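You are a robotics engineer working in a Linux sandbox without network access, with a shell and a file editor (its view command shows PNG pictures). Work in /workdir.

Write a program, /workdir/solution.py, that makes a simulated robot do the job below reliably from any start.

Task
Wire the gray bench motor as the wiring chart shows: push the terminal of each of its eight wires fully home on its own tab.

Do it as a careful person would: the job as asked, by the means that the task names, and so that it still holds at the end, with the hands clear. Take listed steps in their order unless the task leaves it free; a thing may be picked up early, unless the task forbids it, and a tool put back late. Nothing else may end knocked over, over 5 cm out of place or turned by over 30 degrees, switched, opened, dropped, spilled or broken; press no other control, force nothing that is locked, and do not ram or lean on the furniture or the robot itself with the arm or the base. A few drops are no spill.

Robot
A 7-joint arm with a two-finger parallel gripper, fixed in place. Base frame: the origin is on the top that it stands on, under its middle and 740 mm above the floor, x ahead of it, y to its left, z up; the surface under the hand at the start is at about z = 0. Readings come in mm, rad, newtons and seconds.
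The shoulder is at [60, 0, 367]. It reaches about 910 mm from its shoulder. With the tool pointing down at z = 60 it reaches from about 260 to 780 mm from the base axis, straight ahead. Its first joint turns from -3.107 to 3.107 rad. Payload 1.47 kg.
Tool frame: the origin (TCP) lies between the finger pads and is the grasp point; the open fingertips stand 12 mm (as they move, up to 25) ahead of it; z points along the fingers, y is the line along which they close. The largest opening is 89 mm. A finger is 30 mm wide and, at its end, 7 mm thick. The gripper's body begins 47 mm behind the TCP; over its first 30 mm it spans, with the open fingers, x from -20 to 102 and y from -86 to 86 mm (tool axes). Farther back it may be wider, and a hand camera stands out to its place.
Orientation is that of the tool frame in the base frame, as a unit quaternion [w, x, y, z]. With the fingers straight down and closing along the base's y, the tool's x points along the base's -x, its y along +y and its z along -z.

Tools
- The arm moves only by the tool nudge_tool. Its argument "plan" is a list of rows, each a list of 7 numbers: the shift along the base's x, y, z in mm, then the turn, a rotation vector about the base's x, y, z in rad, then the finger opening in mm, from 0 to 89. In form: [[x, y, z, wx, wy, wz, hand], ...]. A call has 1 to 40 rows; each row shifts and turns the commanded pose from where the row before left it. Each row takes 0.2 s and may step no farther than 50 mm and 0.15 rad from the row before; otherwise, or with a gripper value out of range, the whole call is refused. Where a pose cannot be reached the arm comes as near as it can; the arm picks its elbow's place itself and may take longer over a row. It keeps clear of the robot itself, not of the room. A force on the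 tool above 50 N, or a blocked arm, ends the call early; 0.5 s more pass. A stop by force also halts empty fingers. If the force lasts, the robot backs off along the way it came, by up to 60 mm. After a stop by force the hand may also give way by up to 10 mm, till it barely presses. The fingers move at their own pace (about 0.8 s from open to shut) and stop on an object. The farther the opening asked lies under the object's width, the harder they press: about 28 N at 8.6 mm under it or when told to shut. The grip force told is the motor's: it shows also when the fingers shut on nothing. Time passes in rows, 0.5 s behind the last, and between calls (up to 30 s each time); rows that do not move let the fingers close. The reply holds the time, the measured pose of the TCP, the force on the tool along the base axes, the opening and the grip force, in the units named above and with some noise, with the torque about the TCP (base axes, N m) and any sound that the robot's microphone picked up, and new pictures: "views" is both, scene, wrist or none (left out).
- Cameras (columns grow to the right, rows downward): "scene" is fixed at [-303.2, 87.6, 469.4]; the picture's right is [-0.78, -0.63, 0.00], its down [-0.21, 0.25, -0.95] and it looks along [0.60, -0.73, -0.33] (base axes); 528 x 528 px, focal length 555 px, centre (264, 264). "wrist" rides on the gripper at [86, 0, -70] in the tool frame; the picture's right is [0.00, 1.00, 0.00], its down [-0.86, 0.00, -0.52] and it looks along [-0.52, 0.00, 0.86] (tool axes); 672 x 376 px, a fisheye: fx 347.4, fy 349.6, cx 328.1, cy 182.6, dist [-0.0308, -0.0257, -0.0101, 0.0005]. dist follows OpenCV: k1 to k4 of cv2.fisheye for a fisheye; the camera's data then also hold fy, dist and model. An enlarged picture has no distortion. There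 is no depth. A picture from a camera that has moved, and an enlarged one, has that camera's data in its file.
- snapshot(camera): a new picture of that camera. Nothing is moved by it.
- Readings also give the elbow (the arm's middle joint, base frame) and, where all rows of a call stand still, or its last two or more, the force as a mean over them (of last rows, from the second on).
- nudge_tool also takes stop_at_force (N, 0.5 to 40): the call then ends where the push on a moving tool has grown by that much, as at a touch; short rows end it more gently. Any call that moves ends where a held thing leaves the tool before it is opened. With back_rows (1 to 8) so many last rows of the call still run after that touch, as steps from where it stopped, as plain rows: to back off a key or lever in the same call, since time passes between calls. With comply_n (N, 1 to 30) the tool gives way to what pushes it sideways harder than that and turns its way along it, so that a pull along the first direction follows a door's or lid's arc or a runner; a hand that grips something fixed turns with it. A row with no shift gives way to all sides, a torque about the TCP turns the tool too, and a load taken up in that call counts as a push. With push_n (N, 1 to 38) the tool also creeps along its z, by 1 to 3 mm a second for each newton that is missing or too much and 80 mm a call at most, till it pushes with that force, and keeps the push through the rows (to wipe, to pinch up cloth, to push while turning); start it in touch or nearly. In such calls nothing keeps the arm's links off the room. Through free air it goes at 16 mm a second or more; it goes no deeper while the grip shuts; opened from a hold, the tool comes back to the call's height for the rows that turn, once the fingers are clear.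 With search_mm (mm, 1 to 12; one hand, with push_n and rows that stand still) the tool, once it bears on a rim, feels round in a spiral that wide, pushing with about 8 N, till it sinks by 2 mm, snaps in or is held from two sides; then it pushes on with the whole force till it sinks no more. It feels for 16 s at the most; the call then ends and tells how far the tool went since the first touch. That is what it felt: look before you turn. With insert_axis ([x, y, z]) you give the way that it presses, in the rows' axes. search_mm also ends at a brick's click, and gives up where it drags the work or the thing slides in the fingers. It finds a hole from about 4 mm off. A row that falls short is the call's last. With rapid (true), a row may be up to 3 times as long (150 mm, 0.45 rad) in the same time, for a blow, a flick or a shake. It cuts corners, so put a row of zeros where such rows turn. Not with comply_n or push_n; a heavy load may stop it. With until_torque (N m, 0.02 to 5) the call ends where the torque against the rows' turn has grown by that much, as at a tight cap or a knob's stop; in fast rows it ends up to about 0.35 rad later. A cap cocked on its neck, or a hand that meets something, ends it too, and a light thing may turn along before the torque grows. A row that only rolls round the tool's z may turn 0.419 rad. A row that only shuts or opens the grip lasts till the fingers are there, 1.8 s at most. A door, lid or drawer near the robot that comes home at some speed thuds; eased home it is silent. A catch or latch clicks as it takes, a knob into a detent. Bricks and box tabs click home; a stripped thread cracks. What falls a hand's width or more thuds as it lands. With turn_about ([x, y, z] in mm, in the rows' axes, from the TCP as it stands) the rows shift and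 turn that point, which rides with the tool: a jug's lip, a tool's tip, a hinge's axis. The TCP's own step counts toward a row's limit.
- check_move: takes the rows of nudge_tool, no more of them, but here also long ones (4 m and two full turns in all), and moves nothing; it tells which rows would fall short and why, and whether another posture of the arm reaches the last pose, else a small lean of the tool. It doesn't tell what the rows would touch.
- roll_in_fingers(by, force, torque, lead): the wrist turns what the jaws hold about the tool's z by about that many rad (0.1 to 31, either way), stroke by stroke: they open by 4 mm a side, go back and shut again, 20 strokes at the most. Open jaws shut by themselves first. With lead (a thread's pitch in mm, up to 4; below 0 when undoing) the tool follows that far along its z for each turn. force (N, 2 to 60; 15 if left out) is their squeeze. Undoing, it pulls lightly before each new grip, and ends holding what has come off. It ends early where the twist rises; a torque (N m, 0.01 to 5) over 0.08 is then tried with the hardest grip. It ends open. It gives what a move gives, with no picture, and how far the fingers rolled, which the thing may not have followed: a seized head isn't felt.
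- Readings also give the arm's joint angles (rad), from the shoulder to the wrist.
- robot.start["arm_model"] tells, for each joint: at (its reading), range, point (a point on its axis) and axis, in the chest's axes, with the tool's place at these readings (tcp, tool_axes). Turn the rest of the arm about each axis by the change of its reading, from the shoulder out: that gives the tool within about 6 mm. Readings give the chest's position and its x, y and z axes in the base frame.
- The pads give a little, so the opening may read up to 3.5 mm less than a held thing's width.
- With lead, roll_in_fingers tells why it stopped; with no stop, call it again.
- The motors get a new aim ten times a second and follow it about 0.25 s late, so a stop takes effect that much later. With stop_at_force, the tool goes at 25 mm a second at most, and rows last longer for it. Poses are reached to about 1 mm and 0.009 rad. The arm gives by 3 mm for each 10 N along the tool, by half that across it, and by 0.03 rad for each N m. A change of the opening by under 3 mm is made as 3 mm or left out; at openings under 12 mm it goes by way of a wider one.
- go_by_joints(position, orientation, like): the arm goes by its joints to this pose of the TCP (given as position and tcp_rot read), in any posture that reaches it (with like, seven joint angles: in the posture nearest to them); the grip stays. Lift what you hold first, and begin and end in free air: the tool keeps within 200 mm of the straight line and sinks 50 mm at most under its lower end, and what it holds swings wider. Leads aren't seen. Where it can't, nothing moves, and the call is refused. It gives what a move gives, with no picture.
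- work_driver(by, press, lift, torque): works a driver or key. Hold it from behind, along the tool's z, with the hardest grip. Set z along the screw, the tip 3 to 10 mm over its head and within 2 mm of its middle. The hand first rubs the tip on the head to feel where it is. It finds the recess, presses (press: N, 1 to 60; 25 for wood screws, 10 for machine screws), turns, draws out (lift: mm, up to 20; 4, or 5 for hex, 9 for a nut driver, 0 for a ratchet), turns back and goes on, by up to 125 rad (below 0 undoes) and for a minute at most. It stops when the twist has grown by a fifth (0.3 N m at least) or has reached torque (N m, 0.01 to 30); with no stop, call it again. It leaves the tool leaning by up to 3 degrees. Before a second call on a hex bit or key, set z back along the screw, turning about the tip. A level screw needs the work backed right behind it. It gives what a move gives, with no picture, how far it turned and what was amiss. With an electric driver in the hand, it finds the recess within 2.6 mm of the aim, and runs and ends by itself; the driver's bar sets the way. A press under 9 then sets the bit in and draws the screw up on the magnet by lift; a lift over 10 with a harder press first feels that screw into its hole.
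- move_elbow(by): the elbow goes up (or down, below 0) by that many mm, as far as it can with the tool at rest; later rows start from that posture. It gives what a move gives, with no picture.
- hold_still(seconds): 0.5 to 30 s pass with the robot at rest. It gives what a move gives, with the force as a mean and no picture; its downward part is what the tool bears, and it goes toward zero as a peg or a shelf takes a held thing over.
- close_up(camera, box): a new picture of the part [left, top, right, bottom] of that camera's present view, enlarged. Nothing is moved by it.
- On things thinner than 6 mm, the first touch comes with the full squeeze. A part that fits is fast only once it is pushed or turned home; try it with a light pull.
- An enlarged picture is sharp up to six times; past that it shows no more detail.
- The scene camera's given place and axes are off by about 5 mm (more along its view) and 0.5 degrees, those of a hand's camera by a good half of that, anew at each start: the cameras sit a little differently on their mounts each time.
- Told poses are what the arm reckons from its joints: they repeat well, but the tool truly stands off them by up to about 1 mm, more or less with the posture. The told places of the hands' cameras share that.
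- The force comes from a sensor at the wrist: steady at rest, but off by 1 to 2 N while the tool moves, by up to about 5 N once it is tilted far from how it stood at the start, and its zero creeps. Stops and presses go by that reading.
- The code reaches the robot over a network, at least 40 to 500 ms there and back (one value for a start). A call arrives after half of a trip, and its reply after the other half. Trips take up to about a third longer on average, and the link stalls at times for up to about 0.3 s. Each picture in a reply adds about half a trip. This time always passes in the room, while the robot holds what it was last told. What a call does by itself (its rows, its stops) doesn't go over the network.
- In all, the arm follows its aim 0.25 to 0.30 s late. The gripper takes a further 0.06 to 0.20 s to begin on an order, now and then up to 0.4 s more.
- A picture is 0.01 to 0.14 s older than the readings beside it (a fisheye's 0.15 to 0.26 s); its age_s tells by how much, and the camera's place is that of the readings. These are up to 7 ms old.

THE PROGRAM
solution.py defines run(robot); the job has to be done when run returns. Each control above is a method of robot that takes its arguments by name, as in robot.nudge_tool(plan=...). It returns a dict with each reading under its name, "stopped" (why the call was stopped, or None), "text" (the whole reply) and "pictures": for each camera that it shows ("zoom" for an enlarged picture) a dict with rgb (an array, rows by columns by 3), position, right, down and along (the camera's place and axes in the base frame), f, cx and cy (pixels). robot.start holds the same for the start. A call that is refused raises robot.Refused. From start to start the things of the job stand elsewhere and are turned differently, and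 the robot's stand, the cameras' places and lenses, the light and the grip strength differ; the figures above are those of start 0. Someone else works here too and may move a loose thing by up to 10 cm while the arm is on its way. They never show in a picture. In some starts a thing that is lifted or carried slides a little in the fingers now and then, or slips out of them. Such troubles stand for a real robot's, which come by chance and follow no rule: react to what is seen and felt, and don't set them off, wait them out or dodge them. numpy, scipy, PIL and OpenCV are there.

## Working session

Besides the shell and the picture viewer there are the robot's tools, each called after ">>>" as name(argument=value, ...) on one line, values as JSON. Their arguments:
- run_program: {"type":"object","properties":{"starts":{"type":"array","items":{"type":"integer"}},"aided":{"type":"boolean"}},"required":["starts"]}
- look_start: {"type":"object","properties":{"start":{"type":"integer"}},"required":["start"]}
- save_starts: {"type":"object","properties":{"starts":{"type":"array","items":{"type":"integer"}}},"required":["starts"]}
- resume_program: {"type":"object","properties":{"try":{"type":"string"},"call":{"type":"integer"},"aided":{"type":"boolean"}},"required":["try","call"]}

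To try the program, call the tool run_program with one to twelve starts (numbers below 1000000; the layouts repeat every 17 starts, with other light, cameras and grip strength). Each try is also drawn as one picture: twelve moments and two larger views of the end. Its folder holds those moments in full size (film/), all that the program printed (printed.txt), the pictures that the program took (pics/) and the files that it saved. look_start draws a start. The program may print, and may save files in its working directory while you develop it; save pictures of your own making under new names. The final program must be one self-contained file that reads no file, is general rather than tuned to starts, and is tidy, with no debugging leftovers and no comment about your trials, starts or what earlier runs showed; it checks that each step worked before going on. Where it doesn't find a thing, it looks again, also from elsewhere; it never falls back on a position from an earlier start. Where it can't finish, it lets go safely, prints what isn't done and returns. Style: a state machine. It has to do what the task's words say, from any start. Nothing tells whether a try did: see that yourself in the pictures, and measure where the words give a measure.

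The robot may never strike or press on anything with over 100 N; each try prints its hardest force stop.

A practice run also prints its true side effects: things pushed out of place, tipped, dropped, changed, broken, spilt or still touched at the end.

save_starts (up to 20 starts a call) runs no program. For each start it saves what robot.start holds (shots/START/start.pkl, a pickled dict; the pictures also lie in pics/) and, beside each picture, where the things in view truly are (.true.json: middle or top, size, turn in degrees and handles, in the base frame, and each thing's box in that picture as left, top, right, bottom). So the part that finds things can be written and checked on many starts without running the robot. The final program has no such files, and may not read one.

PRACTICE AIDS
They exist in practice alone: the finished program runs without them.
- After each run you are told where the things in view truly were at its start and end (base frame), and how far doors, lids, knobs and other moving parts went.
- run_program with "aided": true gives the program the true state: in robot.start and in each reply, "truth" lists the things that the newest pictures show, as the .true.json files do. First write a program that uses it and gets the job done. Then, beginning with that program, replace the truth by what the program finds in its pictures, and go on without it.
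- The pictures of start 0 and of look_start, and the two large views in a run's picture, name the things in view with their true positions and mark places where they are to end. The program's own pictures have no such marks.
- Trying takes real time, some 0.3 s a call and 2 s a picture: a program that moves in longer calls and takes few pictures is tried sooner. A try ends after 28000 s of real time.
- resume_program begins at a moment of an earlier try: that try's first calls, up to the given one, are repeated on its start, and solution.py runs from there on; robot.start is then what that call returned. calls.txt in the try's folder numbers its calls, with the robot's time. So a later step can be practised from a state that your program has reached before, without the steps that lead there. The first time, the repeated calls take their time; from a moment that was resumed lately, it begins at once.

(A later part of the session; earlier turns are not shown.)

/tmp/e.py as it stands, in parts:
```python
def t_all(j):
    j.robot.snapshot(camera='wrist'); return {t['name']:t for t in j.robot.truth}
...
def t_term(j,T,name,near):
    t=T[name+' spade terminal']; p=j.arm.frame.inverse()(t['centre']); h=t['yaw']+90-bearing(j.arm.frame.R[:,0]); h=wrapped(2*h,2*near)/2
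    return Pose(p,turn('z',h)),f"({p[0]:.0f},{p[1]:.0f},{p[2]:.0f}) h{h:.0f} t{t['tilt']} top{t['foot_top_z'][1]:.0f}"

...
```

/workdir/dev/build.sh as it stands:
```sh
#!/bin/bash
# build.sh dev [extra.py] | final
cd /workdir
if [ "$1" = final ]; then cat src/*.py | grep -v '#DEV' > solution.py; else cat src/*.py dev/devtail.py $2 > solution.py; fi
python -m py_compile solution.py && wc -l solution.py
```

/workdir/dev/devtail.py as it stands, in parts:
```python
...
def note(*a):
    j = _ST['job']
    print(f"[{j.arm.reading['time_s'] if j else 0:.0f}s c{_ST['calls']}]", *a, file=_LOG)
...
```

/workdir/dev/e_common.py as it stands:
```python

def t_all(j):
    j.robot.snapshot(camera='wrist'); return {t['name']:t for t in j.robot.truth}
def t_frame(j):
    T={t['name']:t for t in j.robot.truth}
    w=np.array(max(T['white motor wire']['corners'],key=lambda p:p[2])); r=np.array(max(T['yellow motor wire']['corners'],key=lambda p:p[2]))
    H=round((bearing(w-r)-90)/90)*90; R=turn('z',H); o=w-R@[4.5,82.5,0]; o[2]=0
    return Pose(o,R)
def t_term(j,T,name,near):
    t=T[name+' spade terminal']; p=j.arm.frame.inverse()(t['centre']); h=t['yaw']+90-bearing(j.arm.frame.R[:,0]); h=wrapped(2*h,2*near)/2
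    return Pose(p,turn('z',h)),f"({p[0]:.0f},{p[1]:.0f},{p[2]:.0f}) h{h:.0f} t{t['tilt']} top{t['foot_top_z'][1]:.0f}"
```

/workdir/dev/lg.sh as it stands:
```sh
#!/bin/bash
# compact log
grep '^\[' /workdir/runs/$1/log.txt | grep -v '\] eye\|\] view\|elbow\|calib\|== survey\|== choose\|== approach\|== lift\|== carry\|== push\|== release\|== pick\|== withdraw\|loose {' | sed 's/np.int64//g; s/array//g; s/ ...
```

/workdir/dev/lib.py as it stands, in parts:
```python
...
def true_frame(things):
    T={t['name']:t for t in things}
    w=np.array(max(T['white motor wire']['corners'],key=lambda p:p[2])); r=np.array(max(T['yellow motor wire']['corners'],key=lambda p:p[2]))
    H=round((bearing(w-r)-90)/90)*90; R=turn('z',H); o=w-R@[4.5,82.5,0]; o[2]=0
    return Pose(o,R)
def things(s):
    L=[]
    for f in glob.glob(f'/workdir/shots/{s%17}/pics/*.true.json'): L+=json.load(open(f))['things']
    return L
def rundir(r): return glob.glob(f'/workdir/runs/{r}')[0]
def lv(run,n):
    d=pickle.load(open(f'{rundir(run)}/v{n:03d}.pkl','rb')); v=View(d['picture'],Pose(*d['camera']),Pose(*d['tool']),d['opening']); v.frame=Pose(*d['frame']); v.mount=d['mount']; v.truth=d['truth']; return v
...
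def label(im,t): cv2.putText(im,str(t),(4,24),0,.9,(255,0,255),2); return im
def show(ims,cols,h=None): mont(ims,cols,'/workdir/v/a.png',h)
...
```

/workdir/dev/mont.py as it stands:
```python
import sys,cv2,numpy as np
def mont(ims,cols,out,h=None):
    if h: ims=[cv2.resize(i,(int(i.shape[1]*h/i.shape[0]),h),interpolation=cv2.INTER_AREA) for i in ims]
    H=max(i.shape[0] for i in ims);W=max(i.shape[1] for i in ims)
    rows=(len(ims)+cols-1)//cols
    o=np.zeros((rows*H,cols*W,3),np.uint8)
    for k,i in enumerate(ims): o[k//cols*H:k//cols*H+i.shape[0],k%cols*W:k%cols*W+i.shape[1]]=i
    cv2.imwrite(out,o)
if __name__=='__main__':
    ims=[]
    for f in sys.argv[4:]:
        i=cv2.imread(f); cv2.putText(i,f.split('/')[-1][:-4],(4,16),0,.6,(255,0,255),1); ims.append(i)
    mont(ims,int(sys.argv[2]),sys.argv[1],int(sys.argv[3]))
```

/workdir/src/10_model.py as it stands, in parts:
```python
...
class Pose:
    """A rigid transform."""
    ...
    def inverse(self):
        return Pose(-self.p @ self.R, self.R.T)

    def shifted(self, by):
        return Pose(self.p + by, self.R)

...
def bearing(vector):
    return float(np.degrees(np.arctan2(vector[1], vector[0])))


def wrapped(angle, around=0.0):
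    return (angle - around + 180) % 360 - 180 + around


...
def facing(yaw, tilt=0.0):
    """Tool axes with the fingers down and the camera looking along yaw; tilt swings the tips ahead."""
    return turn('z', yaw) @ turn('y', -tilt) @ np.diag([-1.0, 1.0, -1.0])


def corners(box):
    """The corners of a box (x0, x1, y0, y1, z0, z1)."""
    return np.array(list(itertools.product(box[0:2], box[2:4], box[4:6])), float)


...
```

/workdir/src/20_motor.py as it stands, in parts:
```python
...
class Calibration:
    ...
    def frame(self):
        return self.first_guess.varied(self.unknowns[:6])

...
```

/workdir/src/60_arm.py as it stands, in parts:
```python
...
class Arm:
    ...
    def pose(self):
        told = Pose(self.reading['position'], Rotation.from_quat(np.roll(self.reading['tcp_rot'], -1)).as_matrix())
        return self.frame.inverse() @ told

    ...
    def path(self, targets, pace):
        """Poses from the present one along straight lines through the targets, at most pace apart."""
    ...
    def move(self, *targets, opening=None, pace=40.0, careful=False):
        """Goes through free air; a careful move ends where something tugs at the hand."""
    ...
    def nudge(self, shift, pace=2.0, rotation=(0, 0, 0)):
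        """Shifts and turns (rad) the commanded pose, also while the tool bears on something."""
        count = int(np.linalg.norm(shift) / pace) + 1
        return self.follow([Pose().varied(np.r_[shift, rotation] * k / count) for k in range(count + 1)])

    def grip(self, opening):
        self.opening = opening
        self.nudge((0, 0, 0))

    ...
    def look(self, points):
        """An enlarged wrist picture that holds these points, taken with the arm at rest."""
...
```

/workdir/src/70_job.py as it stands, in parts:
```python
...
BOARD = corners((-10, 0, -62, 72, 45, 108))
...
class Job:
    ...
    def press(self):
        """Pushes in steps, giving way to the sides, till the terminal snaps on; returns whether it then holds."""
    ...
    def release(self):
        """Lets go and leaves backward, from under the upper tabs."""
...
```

```bash
cd /workdir; dev/lg.sh 019_start2 | grep -v 'agreement\|close look\|inf' | cut -c1-130; cat > dev/tr.py <<'E'
import sys; sys.path.insert(0,'/workdir/dev')
from lib import *
# print changes of the true terminal poses view by view
import os
for run in sys.argv[1:]:
    last={}; n=1; F=None
    while os.path.exists(f'{rundir(run)}/v{n:03d}.pkl'):
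        v=lv(run,n); n+=1
        if not v.truth or abs(v.frame.p).sum()==0: continue
        F=F or true_frame(things(int(run.split('start')[1])))
        o=[]
        for t in v.truth:
            if 'spade' in t['name']:
                k=t['name'].split()[0]; s=np.r_[F.inverse()(t['centre']),wrapped(t['yaw']+90-bearing(F.R[:,0])),t['tilt']]
                if k in last and (abs(s-last[k])>[1.5,1.5,1.5,3.5,3.5] if s[2]<40 else abs(s-last[k])>[.5,.5,.5,1.5,1.5]).any(): o.append(f"{k}({','.join('%g'%round(x,1) for x in s)})"); last[k]=s
                last.setdefault(k,s)
        if o: print(n-1,*o)
E
python dev/tr.py 019_start2
```

```text
[c0] == find_motor None
[c6] find_board 7.02 34
[c25] fingers 48 [-0.09 -0.11 -0.11 -0.11 -0.04 -0.04 -0. -0.02] [0.14 0.19 0.17 0.45] [-3.69 5.94 0.14 0. 0.01 -0.69 1.33 0.08 1.
[c27] == read_chart None
[c39] plan 5 False 200 ('sides', 59, (14), ([-17.5, -0. , 24.5]), ([0.16, 0.01]))
[c49] down [ 0.3 0.08 -0.01]
[c50] == set_down 5
[c50] rest [-58. 102. 3.3] -115
[c52] == let_go 5
[c64] plan 2 True 170 None
[c64] plan 2 False 230 ('ends', 67, 35.0, ([10.2, 0. , 23.9]), ([0.31, 0.03]))
[c72] down [-0.59 -0.2 1.26]
[c73] == set_down 2
[c73] rest [-70. -24. 3.3] 104
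[c75] == let_go 2
[c87] plan 2 True 290 ('sides', 24, (14), ([-12. , 0. , 22.3]), ([0., 0.]))
[c97] down [ 0.54 -0.01 0.27]
[c101] hold [-11.99 0. 25.42] [-13.19 0.94 25.65] 10.7 ('TRUE', ([-11.75, 0.23, 24.8 ]), 91)
[c104] hold [-13.19 0.3 25.65] [-12.11 0.12 25.55] 10.7 ('TRUE', ([-11.46, 1.33, 25.52]), 89)
[c114] pushed True [ 1.38 0.22 -0.15] pull 4.9 0.2 [ 2.39 -3.9 -2. ]
[c127] plan 3 True 170 ('sides', 1, (17), ([-12. , 0. , 22.3]), ([0., 0.]))
[c137] down [0.47 0.04 0.65]
[c141] hold [-12. 0. 23.02] [-12.95 0.8 23.21] 10.4 ('TRUE', ([-11.1 , -0.14, 22.8 ]), 90)
[c144] hold [-12.95 0.3 23.21] [-13.02 -0.06 23.19] 10.7 ('TRUE', ([-10.73, 1.05, 22.67]), 89)
[c144] == set_down 3
[c144] rest [-82. -90. 3.3] 89
[c146] == let_go 3
[c159] plan 3 True 290 ('sides', 1, (17), ([-12. , -0. , 22.3]), ([0., 0.]))
[c169] down [-0.37 -0.39 -0.31]
[c173] hold [-12. 0. 21.9] [-12.11 0.62 22.12] 10.7 ('TRUE', ([-11.94, -0.11, 22.11]), 83)
[c176] hold [-12.11 0.3 22.12] [-12.42 0.05 22.05] 10.7 ('TRUE', ([-10.49, 0.87, 22.54]), 89)
[c176] == set_down 3
[c176] rest [-82. -90. 3.3] 88
[c178] == let_go 3
[c191] plan 3 True 410 ('sides', 1, (17), ([-12. , 0. , 22.3]), ([0., 0.]))
[c201] down [-0.03 0.54 -0.07]
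[c205] hold [-12. 0. 22.18] [-12.88 0.65 22.87] 10.7 ('TRUE', ([-11.3 , 0.09, 22.13]), 83)
[c208] hold [-12.88 0.3 22.87] [-11.8 -0.2 22.51] 10.7 ('TRUE', ([-9.73, 0.69, 22.55]), 89)
[c218] pushed True [ 2.02 0.1 -0.45] pull 4.2 0.1 [ 1.89 -4.1 -1.6 ]
[c232] plan 1 True 170 ('sides', 1, (17), ([-12. , 0. , 22.3]), ([0., 0.]))
[c242] down [ 0.13 -0.29 0.44]
[c246] hold [-12. 0. 22.77] [-12.85 0.37 22.65] 10.4 ('TRUE', ([-12.24, 0.68, 22.32]), 90)
[c249] hold [-12.85 0.3 22.65] [-12.78 -0.04 22.75] 10.7 ('TRUE', ([-11.14, 0.22, 22.99]), 90)
[c259] pushed True [ 2.38 -0.07 -0.07] pull 5.8 0.2 [ 2.6 -0.3 2. ]
[c273] plan 0 True 170 ('sides', 0, (17), ([-12. , 0. , 22.3]), ([0., 0.]))
[c283] down [ 0.2 -0.12 0.34]
[c287] hold [-12. 0. 22.56] [-12.75 0.54 23.35] 10.4 ('TRUE', ([-11.5 , -0.35, 23.43]), 90)
[c291] hold [-12.75 0.3 23.35] [-12.27 -0.07 23.51] 10.7 ('TRUE', ([-10.36, 0.66, 23.48]), 90)
[c301] pushed True [ 2.09 -0.04 -0.37] pull 5.6 0.2 [ 4.99 -3.61 -1.7 ]
[c315] plan 5 True 290 ('sides', 3, (17), ([ 7.5, 0. , 22.3]), ([0., 0.]))
[c325] down [0.51 0.14 0.34]
[c329] hold [ 7.5 0. 22.66] [ 7.44 0.47 22.47] 10.7 ('TRUE', ([ 7.64, 0.46, 22.37]), 90)
[c333] hold [ 7.44 0.3 22.47] [ 6.71 -0.14 22.56] 10.7 ('TRUE', ([ 8.27, -0.37, 22.68]), 90)
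[c342] pushed True [-1.22 -0.27 -0.18] pull 5.5 0.3 [ 4. -1.31 -3. ]
[c356] plan 4 True 170 ('sides', 20, (17), ([ 7.5, 0. , 22.3]), ([0., 0.]))
[c366] down [0.88 0.08 0.43]
[c370] hold [ 7.5 0. 22.69] [ 6.95 0.62 22.7 ] 10.4 ('TRUE', ([ 7.3 , 0.47, 22.51]), 90)
[c374] hold [ 6.95 0.3 22.7 ] [ 5.96 -0.25 22.93] 10.7 ('TRUE', ([ 8.24, -1.06, 22.93]), 91)
[c382] pushed True [-1.51 0.44 -0.48] pull 5.9 0.2 [ 3.39 -3.81 -1.6 ]
[c395] plan 6 True 170 ('sides', 80, (14), ([-12. , 0. , 22.3]), ([0., 0.]))
[c405] down [-0.33 0.61 3.04]
[c409] hold [-12. 0. 25.38] [-12.22 1.1 25.54] 10.4 ('TRUE', ([-16.9 , 0.04, 25.77]), 90)
[c413] hold [-12.22 0.3 25.54] [-11.61 0.35 25.49] 10.4 ('TRUE', ([-14.9 , 0.71, 25.06]), 111)
[c426] pushed False [1.97 0.17 0.68] pull 2.8 1.1 [-0.2 0. 0.3]
[c430] hold [-11.61 0.3 25.49] [-13.53 0.45 26.27] 10.7 ('TRUE', ([-11.29, 0.04, 23.33]), 115)
[c441] pushed False [ 3.79 -1.19 -0.69] pull 1.7 2.1 [-0.5 -0.4 0.5]
[c445] hold [-12.32 0.32 28.46] [-12.21 0.15 28.4 ] 10.7 ('TRUE', ([-11.39, 0.6 , 23.8 ]), 122)
[c458] pushed False [ 1.63 -0.75 0.59] pull 2.4 2.6 [-0.2 -0.2 0.7]
[c462] hold [-13.03 0.11 26.04] [-13.22 -0.06 26.05] 10.7 ('TRUE', ([-11.2 , 0.28, 23.74]), 112)
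[c462] == set_down 6
[c462] rest [-148. -84. 3.3] 90
[c463] BLOCKED stopped in row 35: the force on the tool changed by as much as was asked; the commanded pose now lies on the row's 
[c463] == let_go 6
[c476] plan 6 True 170 ('sides', 96, (17), ([-7.5, 0. , 22.3]), ([-0.01, 0.05]))
[c484] down [ 0.18 -0.66 -0.44]
[c488] hold [-7.5 0. 21.87] [-8.28 0.8 22.27] 10.7 ('TRUE', ([-8.67, 0.01, 22.74]), 93)
[c492] hold [-8.28 0.3 22.27] [-8.28 0.06 22.45] 10.7 ('TRUE', ([-7.51, 1.02, 22.86]), 94)
[c502] pushed True [1.4 0.23 0.51] pull 4.2 0.2 [ 2.8 -1.4 -0.2]
[c516] plan 7 True 170 ('sides', 2, (17), ([ 7.5, -0. , 22.3]), ([0., 0.]))
[c526] down [0.34 0.13 0.42]
[c530] hold [ 7.5 0. 22.68] [ 7.09 0.44 22.77] 10.7 ('TRUE', ([ 7.72, -0.13, 22.56]), 90)
[c534] hold [ 7.09 0.3 22.77] [ 5.96 0.16 22.77] 10.7 ('TRUE', ([ 8.33, -0.3 , 22.88]), 92)
[c542] pushed True [-1.72 -0. -0.3 ] pull 4.3 0.1 [ 1.7 -2.6 -0.5]
[c556] == inspect 7
[c559] END cpu 121.195494037
16 white(-70.5,81.5,3,-119,90) black(-99.5,77.5,3,-102,90) green(-181.5,85.5,3,-106,90)
20 red(-66.5,-28.5,3,119,91)
24 red(-70.5,-33.5,34,119,91)
25 red(-33.5,-14.5,56,1,89)
26 red(-14.5,-15.5,56,0,89)
30 orange(-83.5,-90.5,34,89,90)
31 orange(-34.5,-45.5,57,1,89) brown(-109.5,-34.5,3,86,90)
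32 orange(-83.5,-92.5,5,88,83)
36 orange(-82.5,-89.5,35,87,83)
37 orange(-34.5,-46.5,56,1,89)
38 orange(-83.5,-91.5,5,86,83)
42 orange(-82.5,-89.5,35,86,83)
43 orange(-34.5,-45.5,57,0,89)
44 orange(-14.5,-45.5,56,0,90)
48 brown(-111.5,-34.5,34,86,90)
49 brown(-32.5,14.5,56,1,90)
50 brown(-14.5,14.5,56,0,89)
54 yellow(-149.5,-29.5,33,98,90)
55 blue(-131.5,-78.5,3,89,90) yellow(-33.5,43.5,57,1,90)
56 yellow(-14.5,44.5,56,0,89)
60 white(-71.5,81.5,34,-119,90)
61 white(-31.5,29.5,99,0,90)
62 white(-14.5,27.5,98,1,91)
66 black(-99.5,78.5,34,-102,90)
67 black(-30.5,56.5,99,-1,91)
68 black(-14.5,57.5,98,1,91)
72 blue(-132.5,-73.5,33,89,90)
73 blue(-28.5,-1.5,100,-1,111)
74 blue(-34.5,-2.5,100,-1,115)
75 blue(-36.5,-3.5,102,-1,122)
76 blue(-36.5,-3.5,100,-1,112)
77 blue(-151.5,-69.5,6,84,93) yellow(-15.5,42.5,56,11,88)
81 blue(-153.5,-70.5,36,84,93)
82 blue(-31.5,-1.5,97,0,94)
83 blue(-14.5,-2.5,98,0,90)
87 green(-181.5,85.5,34,-106,90)
88 green(-31.5,-32.5,99,0,92)
89 green(-14.5,-34.5,98,1,91)
```

```bash
cd /workdir; cat > /tmp/a.py <<'E'
import sys; sys.path.insert(0,'/workdir/dev')
from pl import *
run='019_start2'
show([label(bgr(lv(run,n)),n) for n in [70,71,72,73,74,76,77,81,82,60,61,92]],4,480)
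E
python /tmp/a.py; grep 'agreement' runs/019_start2/log.txt | sed -n '17,22p';  python dev/tr.py 019_start6 019_start15
```

```text
[697s c409] agreement 0.77 [ 90.3 -21.5  -1.1] [88.4  0.2 -0.2]
[710s c413] agreement 0.58 [ 0.2 -0.4  1.8] [-0.2 -0.1  0.2]
[733s c430] agreement 0.81 [ 0.7 -6.9  0.9] [0.1 0.  0.1]
[752s c445] agreement 0.64 [ 0.3 10.  -0. ] [0.1 0.1 0. ]
[776s c462] agreement 0.65 [-1.8 14.3  3.9] [ 0.1 -0.  -0.3]
[826s c488] agreement 0.97 [84.6  1.8 -1.7] [84.4  3.3 -2.2]
16 black(-93.5,47.5,3,-100,90)
20 blue(-147.5,-29.5,3,99,90)
32 red(-116.5,-54.5,4,120,88)
36 red(-116.5,-54.5,34,120,88)
37 red(-30.5,-14.5,56,0,96)
38 red(-116.5,-53.5,6,114,83)
42 red(-119.5,-52.5,35,114,84)
43 red(-27.5,-15.5,55,0,90)
44 red(-13.5,-15.5,56,0,91)
48 orange(-77.5,-93.5,34,86,91)
49 orange(-31.5,-45.5,57,0,88)
50 orange(-33.5,-44.5,56,1,86)
51 orange(-33.5,-44.5,59,1,81)
52 orange(-13.5,-45.5,56,0,89)
56 brown(-99.5,-23.5,3,86,90)
60 brown(-98.5,-23.5,34,85,91)
61 brown(-100.5,-24.5,3,85,90)
65 brown(-100.5,-23.5,34,85,90)
66 brown(-30.5,14.5,56,0,89)
67 brown(-13.5,14.5,56,0,89)
71 yellow(-195.5,-33.5,34,86,90)
72 yellow(-29.5,43.5,58,1,88)
73 yellow(-13.5,44.5,56,0,89)
77 white(-53.5,97.5,34,-85,90)
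78 white(-52.5,105.5,3,-90,90)
82 white(-53.5,105.5,34,-90,90)
83 white(-29.5,26.5,97,-1,94)
84 white(-13.5,27.5,98,0,89)
88 black(-95.5,48.5,33,-99,90)
89 black(-29.5,57.5,99,-1,91)
90 black(-13.5,57.5,98,0,90)
94 blue(-147.5,-29.5,34,99,91)
95 blue(-29.5,-2.5,99,0,92)
96 blue(-13.5,-2.5,98,0,89)
100 green(-184.5,65.5,34,-84,90)
101 green(-31.5,-35.5,99,0,96)
102 green(-13.5,-34.5,98,0,91)
16 white(-88.5,54.5,3,-118,91)
20 red(-55.5,-99.5,4,139,95) orange(-81.5,-50.5,3,97,90)
24 red(-55.5,-100.5,35,139,94)
25 red(-29.5,-14.5,55,1,90)
26 red(-13.5,-15.5,56,-1,90)
30 red(-14.5,-15.5,55,1,94) orange(-80.5,-52.5,3,96,90)
38 orange(-80.5,-71.5,3,101,91) brown(-106.5,-48.5,3,102,90)
42 orange(-79.5,-70.5,34,101,91)
43 orange(-32.5,-45.5,57,0,89)
44 orange(-33.5,-45.5,56,0,88)
45 orange(-80.5,-75.5,4,94,89)
49 orange(-80.5,-75.5,34,94,89)
50 orange(-31.5,-45.5,57,0,89)
51 orange(-13.5,-45.5,56,0,89)
55 brown(-106.5,-49.5,34,101,90)
56 brown(-31.5,15.5,57,1,90)
57 brown(-13.5,14.5,56,0,89)
61 yellow(-176.5,-20.5,34,92,90)
62 yellow(-32.5,45.5,57,0,92)
63 yellow(-14.5,44.5,56,1,90)
67 white(-89.5,55.5,34,-118,91)
68 white(-29.5,27.5,99,-1,90)
69 white(-13.5,27.5,98,1,90)
73 black(-120.5,57.5,34,-88,90)
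74 black(-30.5,58.5,98,-1,89)
75 black(-13.5,57.5,98,1,90)
79 blue(-135.5,-87.5,34,95,91)
80 blue(-33.5,-1.5,99,1,90)
81 blue(-13.5,-2.5,98,0,88)
85 green(-168.5,44.5,34,-85,90)
86 green(-30.5,-34.5,98,-1,91)
87 green(-13.5,-34.5,98,1,90)
```

View /workdir/v/a.png

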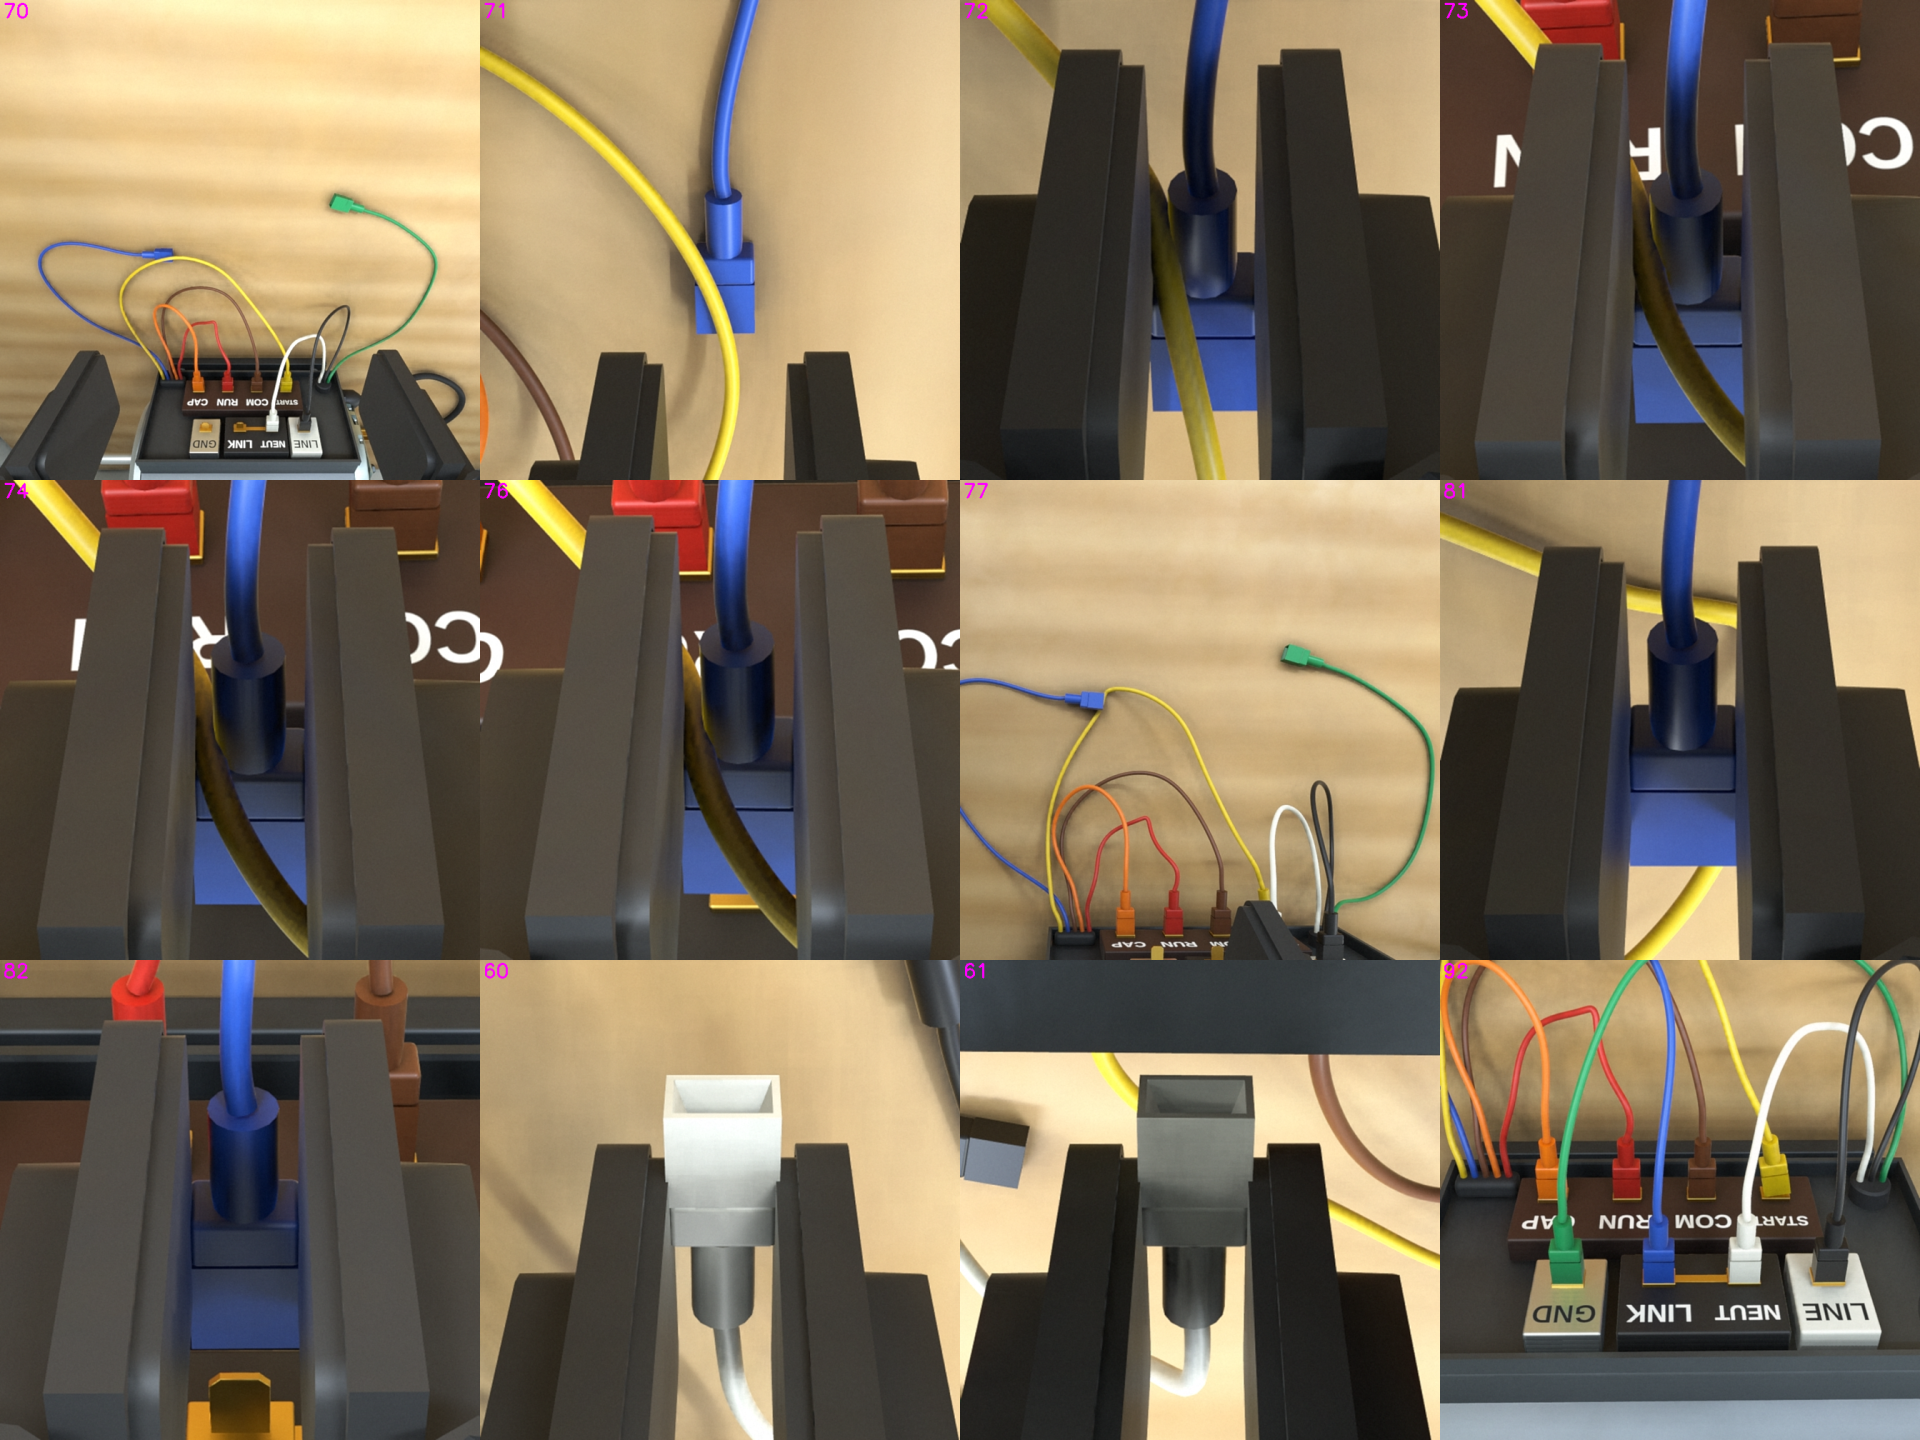

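```bash
cd /workdir; f(){ awk "/\] view $2\$/,/\] view $3\$/" runs/$1/log.txt | grep -v '] eye\|] view' | sed 's/np.int64//g; s/array//g; s/  */ /g; s/ j-*[0-9]\.[-0-9.,]* / /' | cut -c1-150; }; f 019_start6 49 52 | head -52; echo; f 019_start15 43 45 | head -22
```

```text
[422s c239] agreement 0.8 [-0.4 2. -7.7] [ 0.3 0.2 -0.3]
[422s c239] hold [-12.85 -0.3 25.17] [-13.02 -0.41 25.14] 10.8 ('TRUE', ([-12.35, 0.27, 24.35]), 88)
[422s c239] == push 3
 c240 n2 w0 [-38.8 -49.2 82.5] yaw2.8 tilt-4.0 F [ 0.6 0. -0.1] 10.8 28.1 
 c242 n7 w0 [-30.8 -49.1 82.2] yaw2.8 tilt-4.5 F [-7.1 2. 4. ] 10.8 28.3 
 c243 n3 w0 [-30. -49.3 82.1] yaw2.7 tilt-4.3 F [-10.3 2. 3.1] 10.8 28.0 
 c244 n3 w0 [-29.8 -49.2 82.1] yaw2.7 tilt-4.3 F [-12.9 0.7 1.7] 10.4 28.4 
 c245 n3 w0 [-29.9 -49.4 81.9] yaw2.6 tilt-4.0 F [-17.5 1.9 3.4] 10.4 27.8 
 c246 n3 w0 [-29.2 -49.6 82.1] yaw2.9 tilt-4.3 F [-20.4 2. 2.8] 10.8 27.8 
 c247 n3 w0 [-29. -49.7 82.1] yaw3.1 tilt-4.3 F [-24.6 1.6 3.5] 10.8 27.8 
 c248 n3 w0 [-29. -49.4 82. ] yaw2.6 tilt-4.1 F [-28.2 2.8 3. ] 10.8 27.2 
 c249 n3 w0 [-28.8 -49.1 82.1] yaw2.6 tilt-4.3 F [-31.2 -0.2 0.8] 10.8 28.1 
 c250 n8 w0 [-28.8 -49. 81.9] yaw2.5 tilt-4.0 F [ 0.8 -2.8 -1.4] 10.8 27.8 
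 c251 n1 w0 [-29. -48.9 81.9] yaw2.6 tilt-3.7 F [ 4.3 -3.7 -2.3] 10.8 27.8 
[440s c251] pushed False [-4.35 -0.31 0.12] pull 3.5 0.2 [ 4.31 -3.69 -2.3 ]
 c252 n1 w0 [-28.9 -48.9 81.9] yaw2.5 tilt-3.8 F [ 1. -2.7 -0.8] 10.4 27.9 
 c253 n4 w0 [-44. -47. 81.4] yaw3.1 tilt-4.1 F [ 0.4 -0.1 -0.3] 10.8 27.9 
[443s c255] agreement 0.91 [ 1.2 -1.9 4.4] [ 0.1 -0.3 0.1]
[443s c255] hold [-13.02 -0.3 25.14] [-12.73 -0.12 25.27] 10.8 ('TRUE', ([-12.71, -0.2 , 25.04]), 86)
 c256 n2 w0 [-39.7 -47.5 84.9] yaw1.9 tilt-2.3 F [ 0.2 -0.4 -0.4] 10.8 28.1 
 c258 n8 w0 [-30.6 -47.1 83.4] yaw1.7 tilt-3.0 F [-6.2 0.1 0.4] 10.4 27.8 
 c259 n3 w0 [-30.2 -47.1 83.2] yaw1.7 tilt-2.5 F [-10.1 1.1 2. ] 10.4 28.2 
 c260 n3 w0 [-29.7 -46.9 83. ] yaw1.6 tilt-2.8 F [-13.7 2.9 3.2] 10.8 28.0 
 c261 n3 w0 [-29.7 -46.8 82.9] yaw1.4 tilt-2.5 F [-17.1 1.5 2.1] 10.8 28.1 
 c262 n3 w0 [-29.3 -47. 82.9] yaw1.6 tilt-2.7 F [-20.5 2.5 2.9] 10.8 27.9 
 c263 n3 w0 [-28.8 -47.3 83.3] yaw1.5 tilt-2.9 F [-22.8 1.2 1.5] 10.8 27.8 
 c264 n3 w0 [-28.6 -47.5 83. ] yaw1.5 tilt-2.5 F [-27.6 2.1 2.7] 10.8 28.0 
 c265 n3 w0 [-28.3 -47.4 83.1] yaw1.7 tilt-2.6 F [-30.7 2.9 2.4] 10.8 28.0 
 c266 n8 w0 [-28.4 -47.4 82.8] yaw1.9 tilt-2.1 F [-2.2 -0.3 0.2] 10.8 28.1 
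 c267 n1 w0 [-28.6 -47.3 82.7] yaw2.0 tilt-1.8 F [ 1.8 -2.2 -1.2] 10.8 27.9 
[461s c267] pushed False [-3.46 -0.63 -1.55] pull 4.0 0.2 [ 1.81 -2.2 -1.2 ]
 c268 n1 w0 [-28.6 -47.3 82.8] yaw1.9 tilt-2.1 F [-2. -0.5 0.5] 10.8 27.8 
 c269 n5 w0 [-44.1 -45.8 84. ] yaw1.7 tilt-2.3 F [0.4 0. 0. ] 10.8 28.3 
[465s c271] agreement 0.93 [ 0.9 -5.4 0.5] [-0.1 0. 0. ]
[465s c271] hold [-12.84 -0.26 27.76] [-14.58 0.2 27.44] 10.8 ('TRUE', ([-12.19, 0.72, 24.8 ]), 81)
 c272 n1 w0 [-42.6 -46.7 80.5] yaw0.9 tilt3.0 F [ 0.3 -0.1 0.1] 10.8 28.3 
 c274 n7 w0 [-33.7 -46.5 80.2] yaw0.9 tilt2.7 F [-4.5 2.9 2.7] 10.8 27.6 
 c275 n3 w0 [-33. -45.9 80.4] yaw0.3 tilt2.7 F [-7.6 0.6 1.8] 10.8 28.0 
 c276 n3 w0 [-31.8 -46.2 80.3] yaw0.5 tilt2.8 F [-10.2 2.1 2.9] 10.8 28.2 
 c277 n3 w0 [-31.2 -46.2 80.1] yaw0.4 tilt2.9 F [-12.9 2.6 2.4] 10.8 28.1 
 c278 n3 w0 [-26.8 -46.3 80.3] yaw0.9 tilt2.7 F [-11.5 -0.6 -0.4] 10.8 28.1 snap 
 c279 n3 w0 [-26.7 -46.3 80.3] yaw0.5 tilt2.9 F [-16.3 1.8 1.3] 10.8 27.3 
 c280 n4 w0 [-26.8 -46.2 80.2] yaw0.5 tilt3.1 F [ 0.6 -2.6 -1.2] 10.8 28.5 
 c281 n1 w0 [-27. -46.1 80.1] yaw0.7 tilt3.4 F [ 4.5 -4.1 -2.6] 10.8 27.5 
[479s c281] pushed True [ 2.47 0.61 -0. ] pull 3.9 0.2 [ 4.51 -4.09 -2.6 ]
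 c282 n1 w0 [-27. -46.2 80.2] yaw0.5 tilt3.1 F [ 0.9 -2.5 -0.9] 10.8 27.7 
[480s c282] == release 3
 c283 n1 w17 [-27.4 -45.2 80.1] yaw0.5 tilt3.1 F [ 0.3 -0.4 -0.2] 16.8 0.1 
 c284 n11 w17 [-53.1 -47.2 118.4] yaw0.5 tilt3.1 F [0.3 0. 0. ] 16.8 0.1 
 c285 n3 w17 [-66.4 -44.9 190.6] yaw0.5 tilt3.1 F [0.3 0. 0. ] 16.8 0.1 
[486s c285] == survey 3
 c286 n4 w89 [-51.4 -84.9 219.7] yaw0.2 tilt-25.4 F [ 0.1 0.1 -0.2] 88.8 0.0 

[339s c220] agreement 0.87 [-0.2 1.1 -7.8] [ 0.2 -0.1 -0.2]
[339s c220] hold [-12.86 -0.3 21.91] [-11.95 0.03 21.75] 10.5 ('TRUE', ([-10.74, -1.02, 21.28]), 89)
[339s c220] == push 3
 c221 n2 w0 [-38.3 -48.7 78. ] yaw0.5 tilt-2.7 F [-0.4 0.5 0. ] 10.5 28.6 
 c223 n7 w0 [-30.6 -48.1 78.4] yaw0.4 tilt-3.0 F [-8.1 4.1 4.8] 10.5 28.1 
 c224 n3 w0 [-29.9 -48. 78.3] yaw0.6 tilt-3.0 F [-11. 2.6 3.5] 10.5 28.0 
 c225 n3 w0 [-29.8 -47.9 78.4] yaw0.4 tilt-3.3 F [-13.8 0.6 1.8] 10.5 27.7 
 c226 n3 w0 [-29.8 -48.2 78.3] yaw1.0 tilt-3.0 F [-18.6 3. 3.8] 10.5 27.6 
 c227 n3 w0 [-29.7 -48.1 78.3] yaw0.4 tilt-3.0 F [-22.7 3. 3.1] 10.8 27.9 
 c228 n3 w0 [-29.7 -48. 78.2] yaw0.6 tilt-3.0 F [-25.1 0.6 1.4] 10.8 28.2 
 c229 n3 w0 [-29.6 -48.2 78.3] yaw0.6 tilt-3.0 F [-29.7 3.3 3.4] 10.8 28.1 
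 c230 n3 w0 [-29.6 -48.1 78.3] yaw0.4 tilt-3.2 F [-33.6 2.4 2.6] 10.8 28.1 
 c231 n8 w0 [-29.7 -48. 78.1] yaw0.7 tilt-2.7 F [-2.6 1.4 1.4] 10.8 28.3 
 c232 n1 w0 [-29.8 -47.9 78. ] yaw0.7 tilt-2.3 F [ 2.6 -1.4 -1.2] 10.8 27.9 
[357s c232] pushed False [-5.38 0.45 -0.07] pull 5.2 0.1 [ 2.6 -1.41 -1.2 ]
 c233 n1 w0 [-29.8 -47.9 78.1] yaw0.7 tilt-2.7 F [-2.3 1.4 1.2] 10.8 27.8 
 c234 n4 w0 [-43.9 -48.6 78.1] yaw0.6 tilt-2.7 F [-0.5 0.2 -0. ] 10.8 27.9 
[360s c236] agreement 0.85 [-1.5 7.9 -1.4] [-0.2 0. 0.1]
[360s c236] hold [-11.95 0.03 21.75] [-12.76 0.16 21.35] 10.8 ('TRUE', ([-10.66, -0.79, 21.65]), 88)
[360s c236] == set_down 3
[360s c236] rest [-76. -78. 3.3] 105
 c237 n30 w0 [-69.2 -84.9 38.9] yaw106.9 tilt-10.5 F [0. 0.4 0.7] 10.8 27.8 
```

```bash
cd /workdir; dev/lg.sh 019_start6 | grep -v 'agreement\|close look\|inf\|hold\|let_go' | cut -c1-110 | sed -n '5,52p'; dev/lg.sh 019_start15 | grep -v 'agreement\|close look\|inf\|hold\|let_go' | cut -c1-110 | sed -n '5,24p'; cat > /tmp/a.py <<'E'
import sys; sys.path.insert(0,'/workdir/dev')
from pl import *
run='019_start6'
show([label(bgr(lv(run,n)),n) for n in [14,23,27,31,34,35,55,60]],4,450)
E
python /tmp/a.py
```

```text
[c38] plan 4 False 200 ('sides', 2, (17), ([ 4.5, 0. , 22.3]), ([0., 0.]))
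[c48] down [-0.02 0.17 -0.14]
[c49] == set_down 4
[c49] rest [-94. 48. 3.3] -100
[c63] plan 6 False 200 ('sides', 1, (17), ([-4.5, 0. , 22.3]), ([0., 0.]))
[c73] down [-0.32 -0.05 -0.15]
[c74] == set_down 6
[c74] rest [-148. -30. 3.3] 92
[c88] plan 2 True 170 ('sides', 47, (17), ([-12. , 0. , 24.7]), ([0.16, 0.01]))
[c97] down [-0.37 -0.55 1.57]
[c109] plan 2 True 170 ('sides', 125, (17), ([-12. , 0. , 24.7]), ([0.16, 0.01]))
[c118] down [-0.57 -0.01 2.47]
[c130] plan 2 True 170 ('sides', 221, (17), ([-12. , 0. , 24.7]), ([0.16, 0.01]))
[c130] plan 2 False 230 ('ends', 64, 35.0, ([ 9.8, 0. , 23.9]), ([0.21, 0.02]))
[c138] down [ 0.12 -0.33 0.68]
[c139] == set_down 2
[c139] rest [-118. -54. 3.3] 103
[c154] plan 2 True 290 ('sides', 7, (17), ([-12. , 0. , 22.3]), ([0., 0.]))
[c164] down [ 0.11 -0.11 -0.24]
[c171] == set_down 2
[c171] rest [-118. -54. 3.3] 120
[c185] plan 2 True 410 ('sides', 3, (17), ([-12. , 0. , 22.4]), ([ 0.19, -0.01]))
[c193] down [ 0.38 -0.29 -0.28]
[c209] pushed True [-0.8 0.06 0.02] pull 3.9 0.1 [ 1.81 -2.3 -1.4 ]
[c223] plan 3 True 170 ('sides', 70, (19), ([-12. , 0. , 22.3]), ([0., 0.]))
[c232] down [ 0.4 -0.23 2.78]
[c251] pushed False [-4.35 -0.31 0.12] pull 3.5 0.2 [ 4.31 -3.69 -2.3 ]
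[c267] pushed False [-3.46 -0.63 -1.55] pull 4.0 0.2 [ 1.81 -2.2 -1.2 ]
[c281] pushed True [ 2.47 0.61 -0. ] pull 3.9 0.2 [ 4.51 -4.09 -2.6 ]
[c295] plan 1 True 170 ('sides', 190, (14), ([-12. , 0. , 24.5]), ([-0.16, 0.01]))
[c295] plan 1 False 230 ('sides', 74, (14), ([17.5, 0. , 23.5]), ([ 0.09, -0.01]))
[c305] down [ 0.22 -0.25 -0.38]
[c306] == set_down 1
[c306] rest [-100. -24. 3.3] 82
[c321] plan 1 True 290 ('sides', 1, (17), ([-12. , 0. , 22.3]), ([0., 0.]))
[c331] down [ 0.22 -0.6 0.06]
[c335] == set_down 1
[c335] rest [-100. -24. 3.3] 86
[c350] plan 1 True 410 ('sides', 1, (17), ([-12. , 0. , 22.3]), ([0., 0.]))
[c360] down [ 0.72 -0.38 -0.34]
[c376] pushed True [-0.11 0.44 -0.08] pull 5.4 0.2 [ 3.7 -1.59 -1.8 ]
[c390] plan 0 True 170 ('sides', 1, (17), ([-12. , 0. , 22.3]), ([0., 0.]))
[c400] down [-0.41 -0.26 -0.18]
[c417] pushed True [ 0.65 0.09 -0.61] pull 4.7 0.2 [ 2.7 -1.29 -1.9 ]
[c431] plan 5 True 170 ('sides', 11, (17), ([ 7.5, -0. , 22.3]), ([0., 0.]))
[c441] down [-0.19 -0.24 -0.04]
[c445] == set_down 5
[c445] rest [-52. 108. 3.3] -92
[c38] plan 5 False 200 ('ends', 66, 35.0, ([ 9.8, 0. , 23.9]), ([0.21, 0.02]))
[c46] down [ 0.67 -0.07 0.31]
[c47] == set_down 5
[c47] rest [-88. 54. 3.3] -99
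[c61] plan 2 True 170 None
[c61] plan 2 False 230 ('ends', 160, 35.0, ([10.4, 0. , 24. ]), ([ 0.5, -0. ]))
[c69] down [ 0.29 -0.06 1.02]
[c70] == set_down 2
[c70] rest [ -58. -102. 3.3] 128
[c76] short [-100.77 -133.84 144.11] [-111.46 -143.44 180. ]
[c78] short [-102.57 -133.84 148.11] [-111.46 -143.44 180. ]
[c80] short [-105.48 -133.83 155.61] [-111.46 -143.44 180. ]
[c80] BLOCKED the arm fell short of its aim
[c90] plan 2 True 290 ('sides', 35, (14), ([-12. , 0. , 22.3]), ([0., 0.]))
[c100] down [ 0.27 -0.33 -0.52]
[c119] pushed True [-0.52 0.4 0.32] pull 4.2 0.2 [ 3.59 -2.01 -1. ]
[c132] plan 3 True 170 ('sides', 12, (17), ([-12. , 0. , 22.3]), ([0., 0.]))
[c142] down [ 3.89 -1.12 2.45]
[c146] short [-76.11 -61.29 77.15] [-71.06 -62.44 82.23]
[c158] plan 3 True 170 ('sides', 131, (14), ([-12. , 0. , 22.3]), ([0., 0.]))
```

View /workdir/v/a.png

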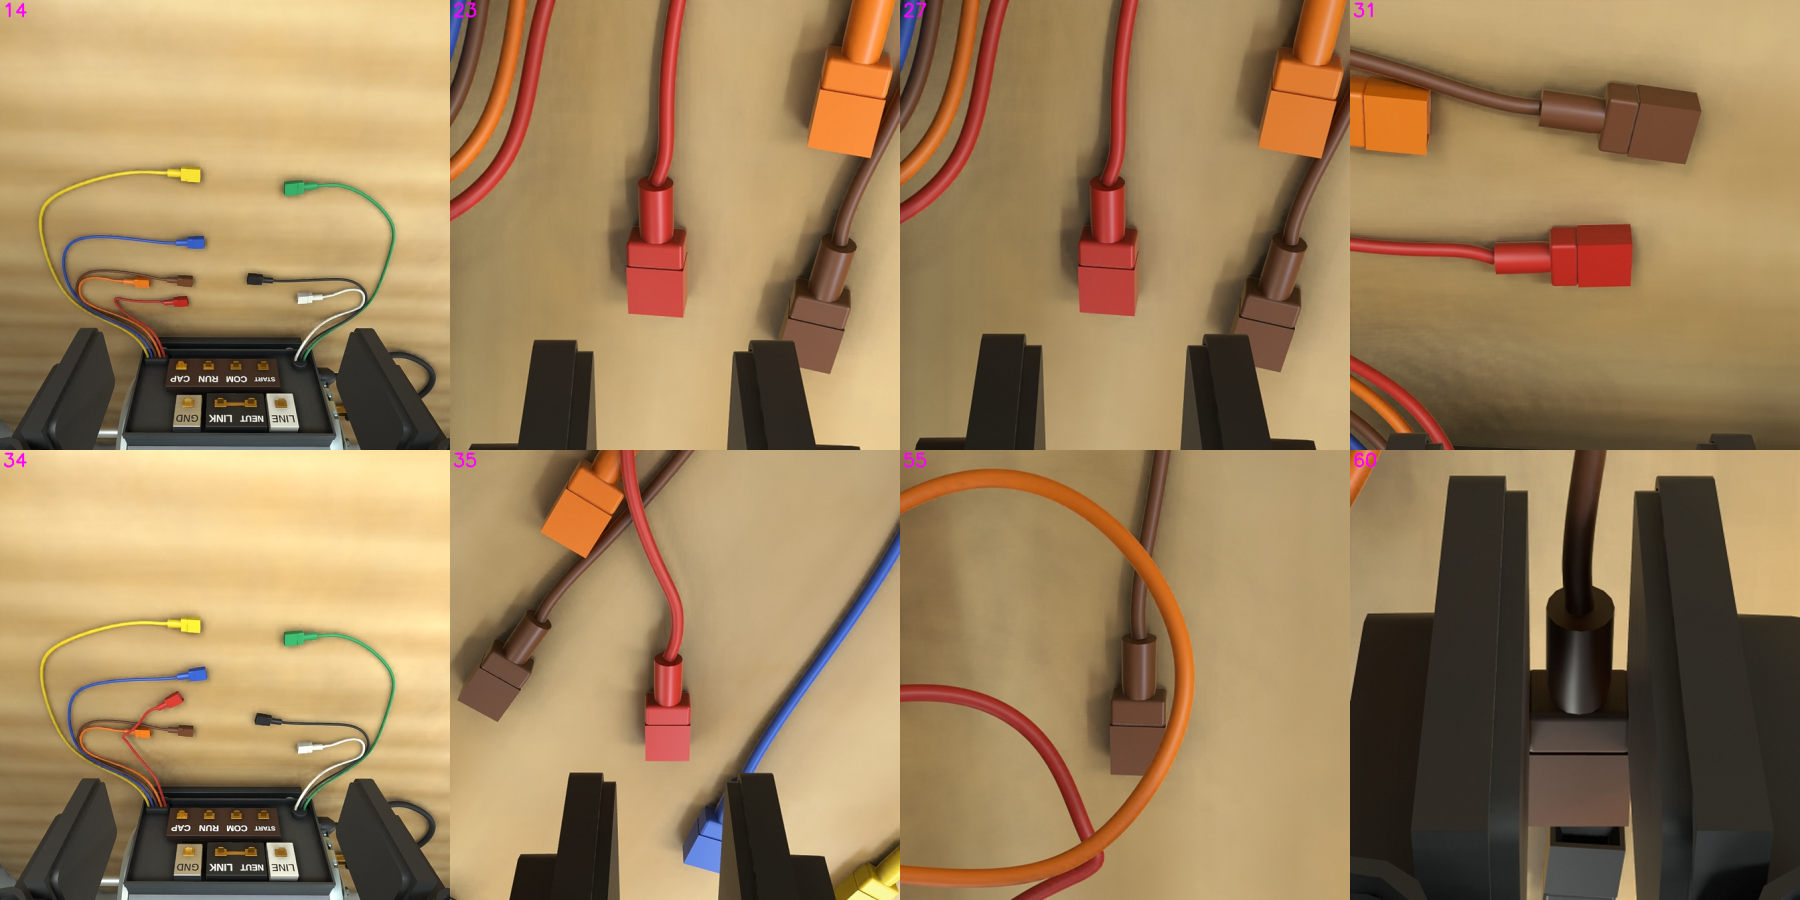

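```bash
cd /workdir; python dev/tr.py 019_start0 | grep red; sed -n '536,541p' runs/019_start0/calls.txt; cat > dev/e1.py <<'E'

def DEVMAIN(j):
    r=j.robot; a=j.arm
    a.frame=Pose([259.5-0.3,-505.5+0.3,-0.2]); a.mount=np.array([0.1,1.1,-3.3,-0.33/57.3,-0.14/57.3,-0.18/57.3])
    def tr(*names):
        T=t_all(j)
        for n in names: note(n,t_term(j,T,n,0)[1])
    def looks():
        for p in (Pose([-20,0,190],facing(0,-15)),Pose([-60,-50,150],facing(35)),Pose([-60,60,150],facing(-35)),Pose([30,5,215],facing(0,-25))):
            a.move(p,opening=89); a.look(BOARD+corners((-25,0,0,0,0,0)))
        a.move(Pose([-60,0,190],facing(0)))
    looks()
    for tab,name,pull in ((2,'red',0),(1,'brown',1)):
        j.tab=tab; j.hold=Pose([-12,0,22.3],facing(0)); h=j.home
        a.move(h.shifted([-8,0,90]),opening=19); a.move(h.shifted([-8,0,0]),h.shifted([-1,0,0]),careful=True,pace=5)
        tr(name); a.grip(0); tr(name)
        if not pull: note(j.press()); tr(name)
        else:
            for k in range(14):
                a.nudge([-2,0,0],4)
                if a.pose.p[0]<h.p[0]-4: break
            tr(name)
        j.release(); tr(name)
    looks()
E
cat dev/e_common.py dev/e1.py > /tmp/e.py; dev/build.sh dev /tmp/e.py
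```

```text
24 red(-53.5,-84.5,33,90,91)
25 red(-31.5,-15.5,57,0,90)
26 red(-67.5,-82.5,5,80,92)
30 red(-71.5,-79.5,4,81,92)
34 red(-70.5,-80.5,35,81,92) orange(-80.5,-41.5,3,93,90)
35 red(-29.5,-15.5,56,-1,91)
36 red(-34.5,-15.5,55,-1,91)
37 red(-63.5,-64.5,5,61,94)
41 red(-62.5,-66.5,34,62,93) orange(-78.5,-41.5,3,90,90)
42 red(-27.5,-14.5,54,1,92)
43 red(-31.5,-16.5,54,1,90)
44 red(-13.5,-15.5,56,0,88)
48 red(-14.5,-16.5,55,4,95)
536 1034.2 s hold_still
537 1034.3 s close_up
538 1036.0 s nudge_tool
539 1037.0 s hold_still
540 1037.1 s close_up
541 1038.5 s move_elbow
1370 solution.py
```

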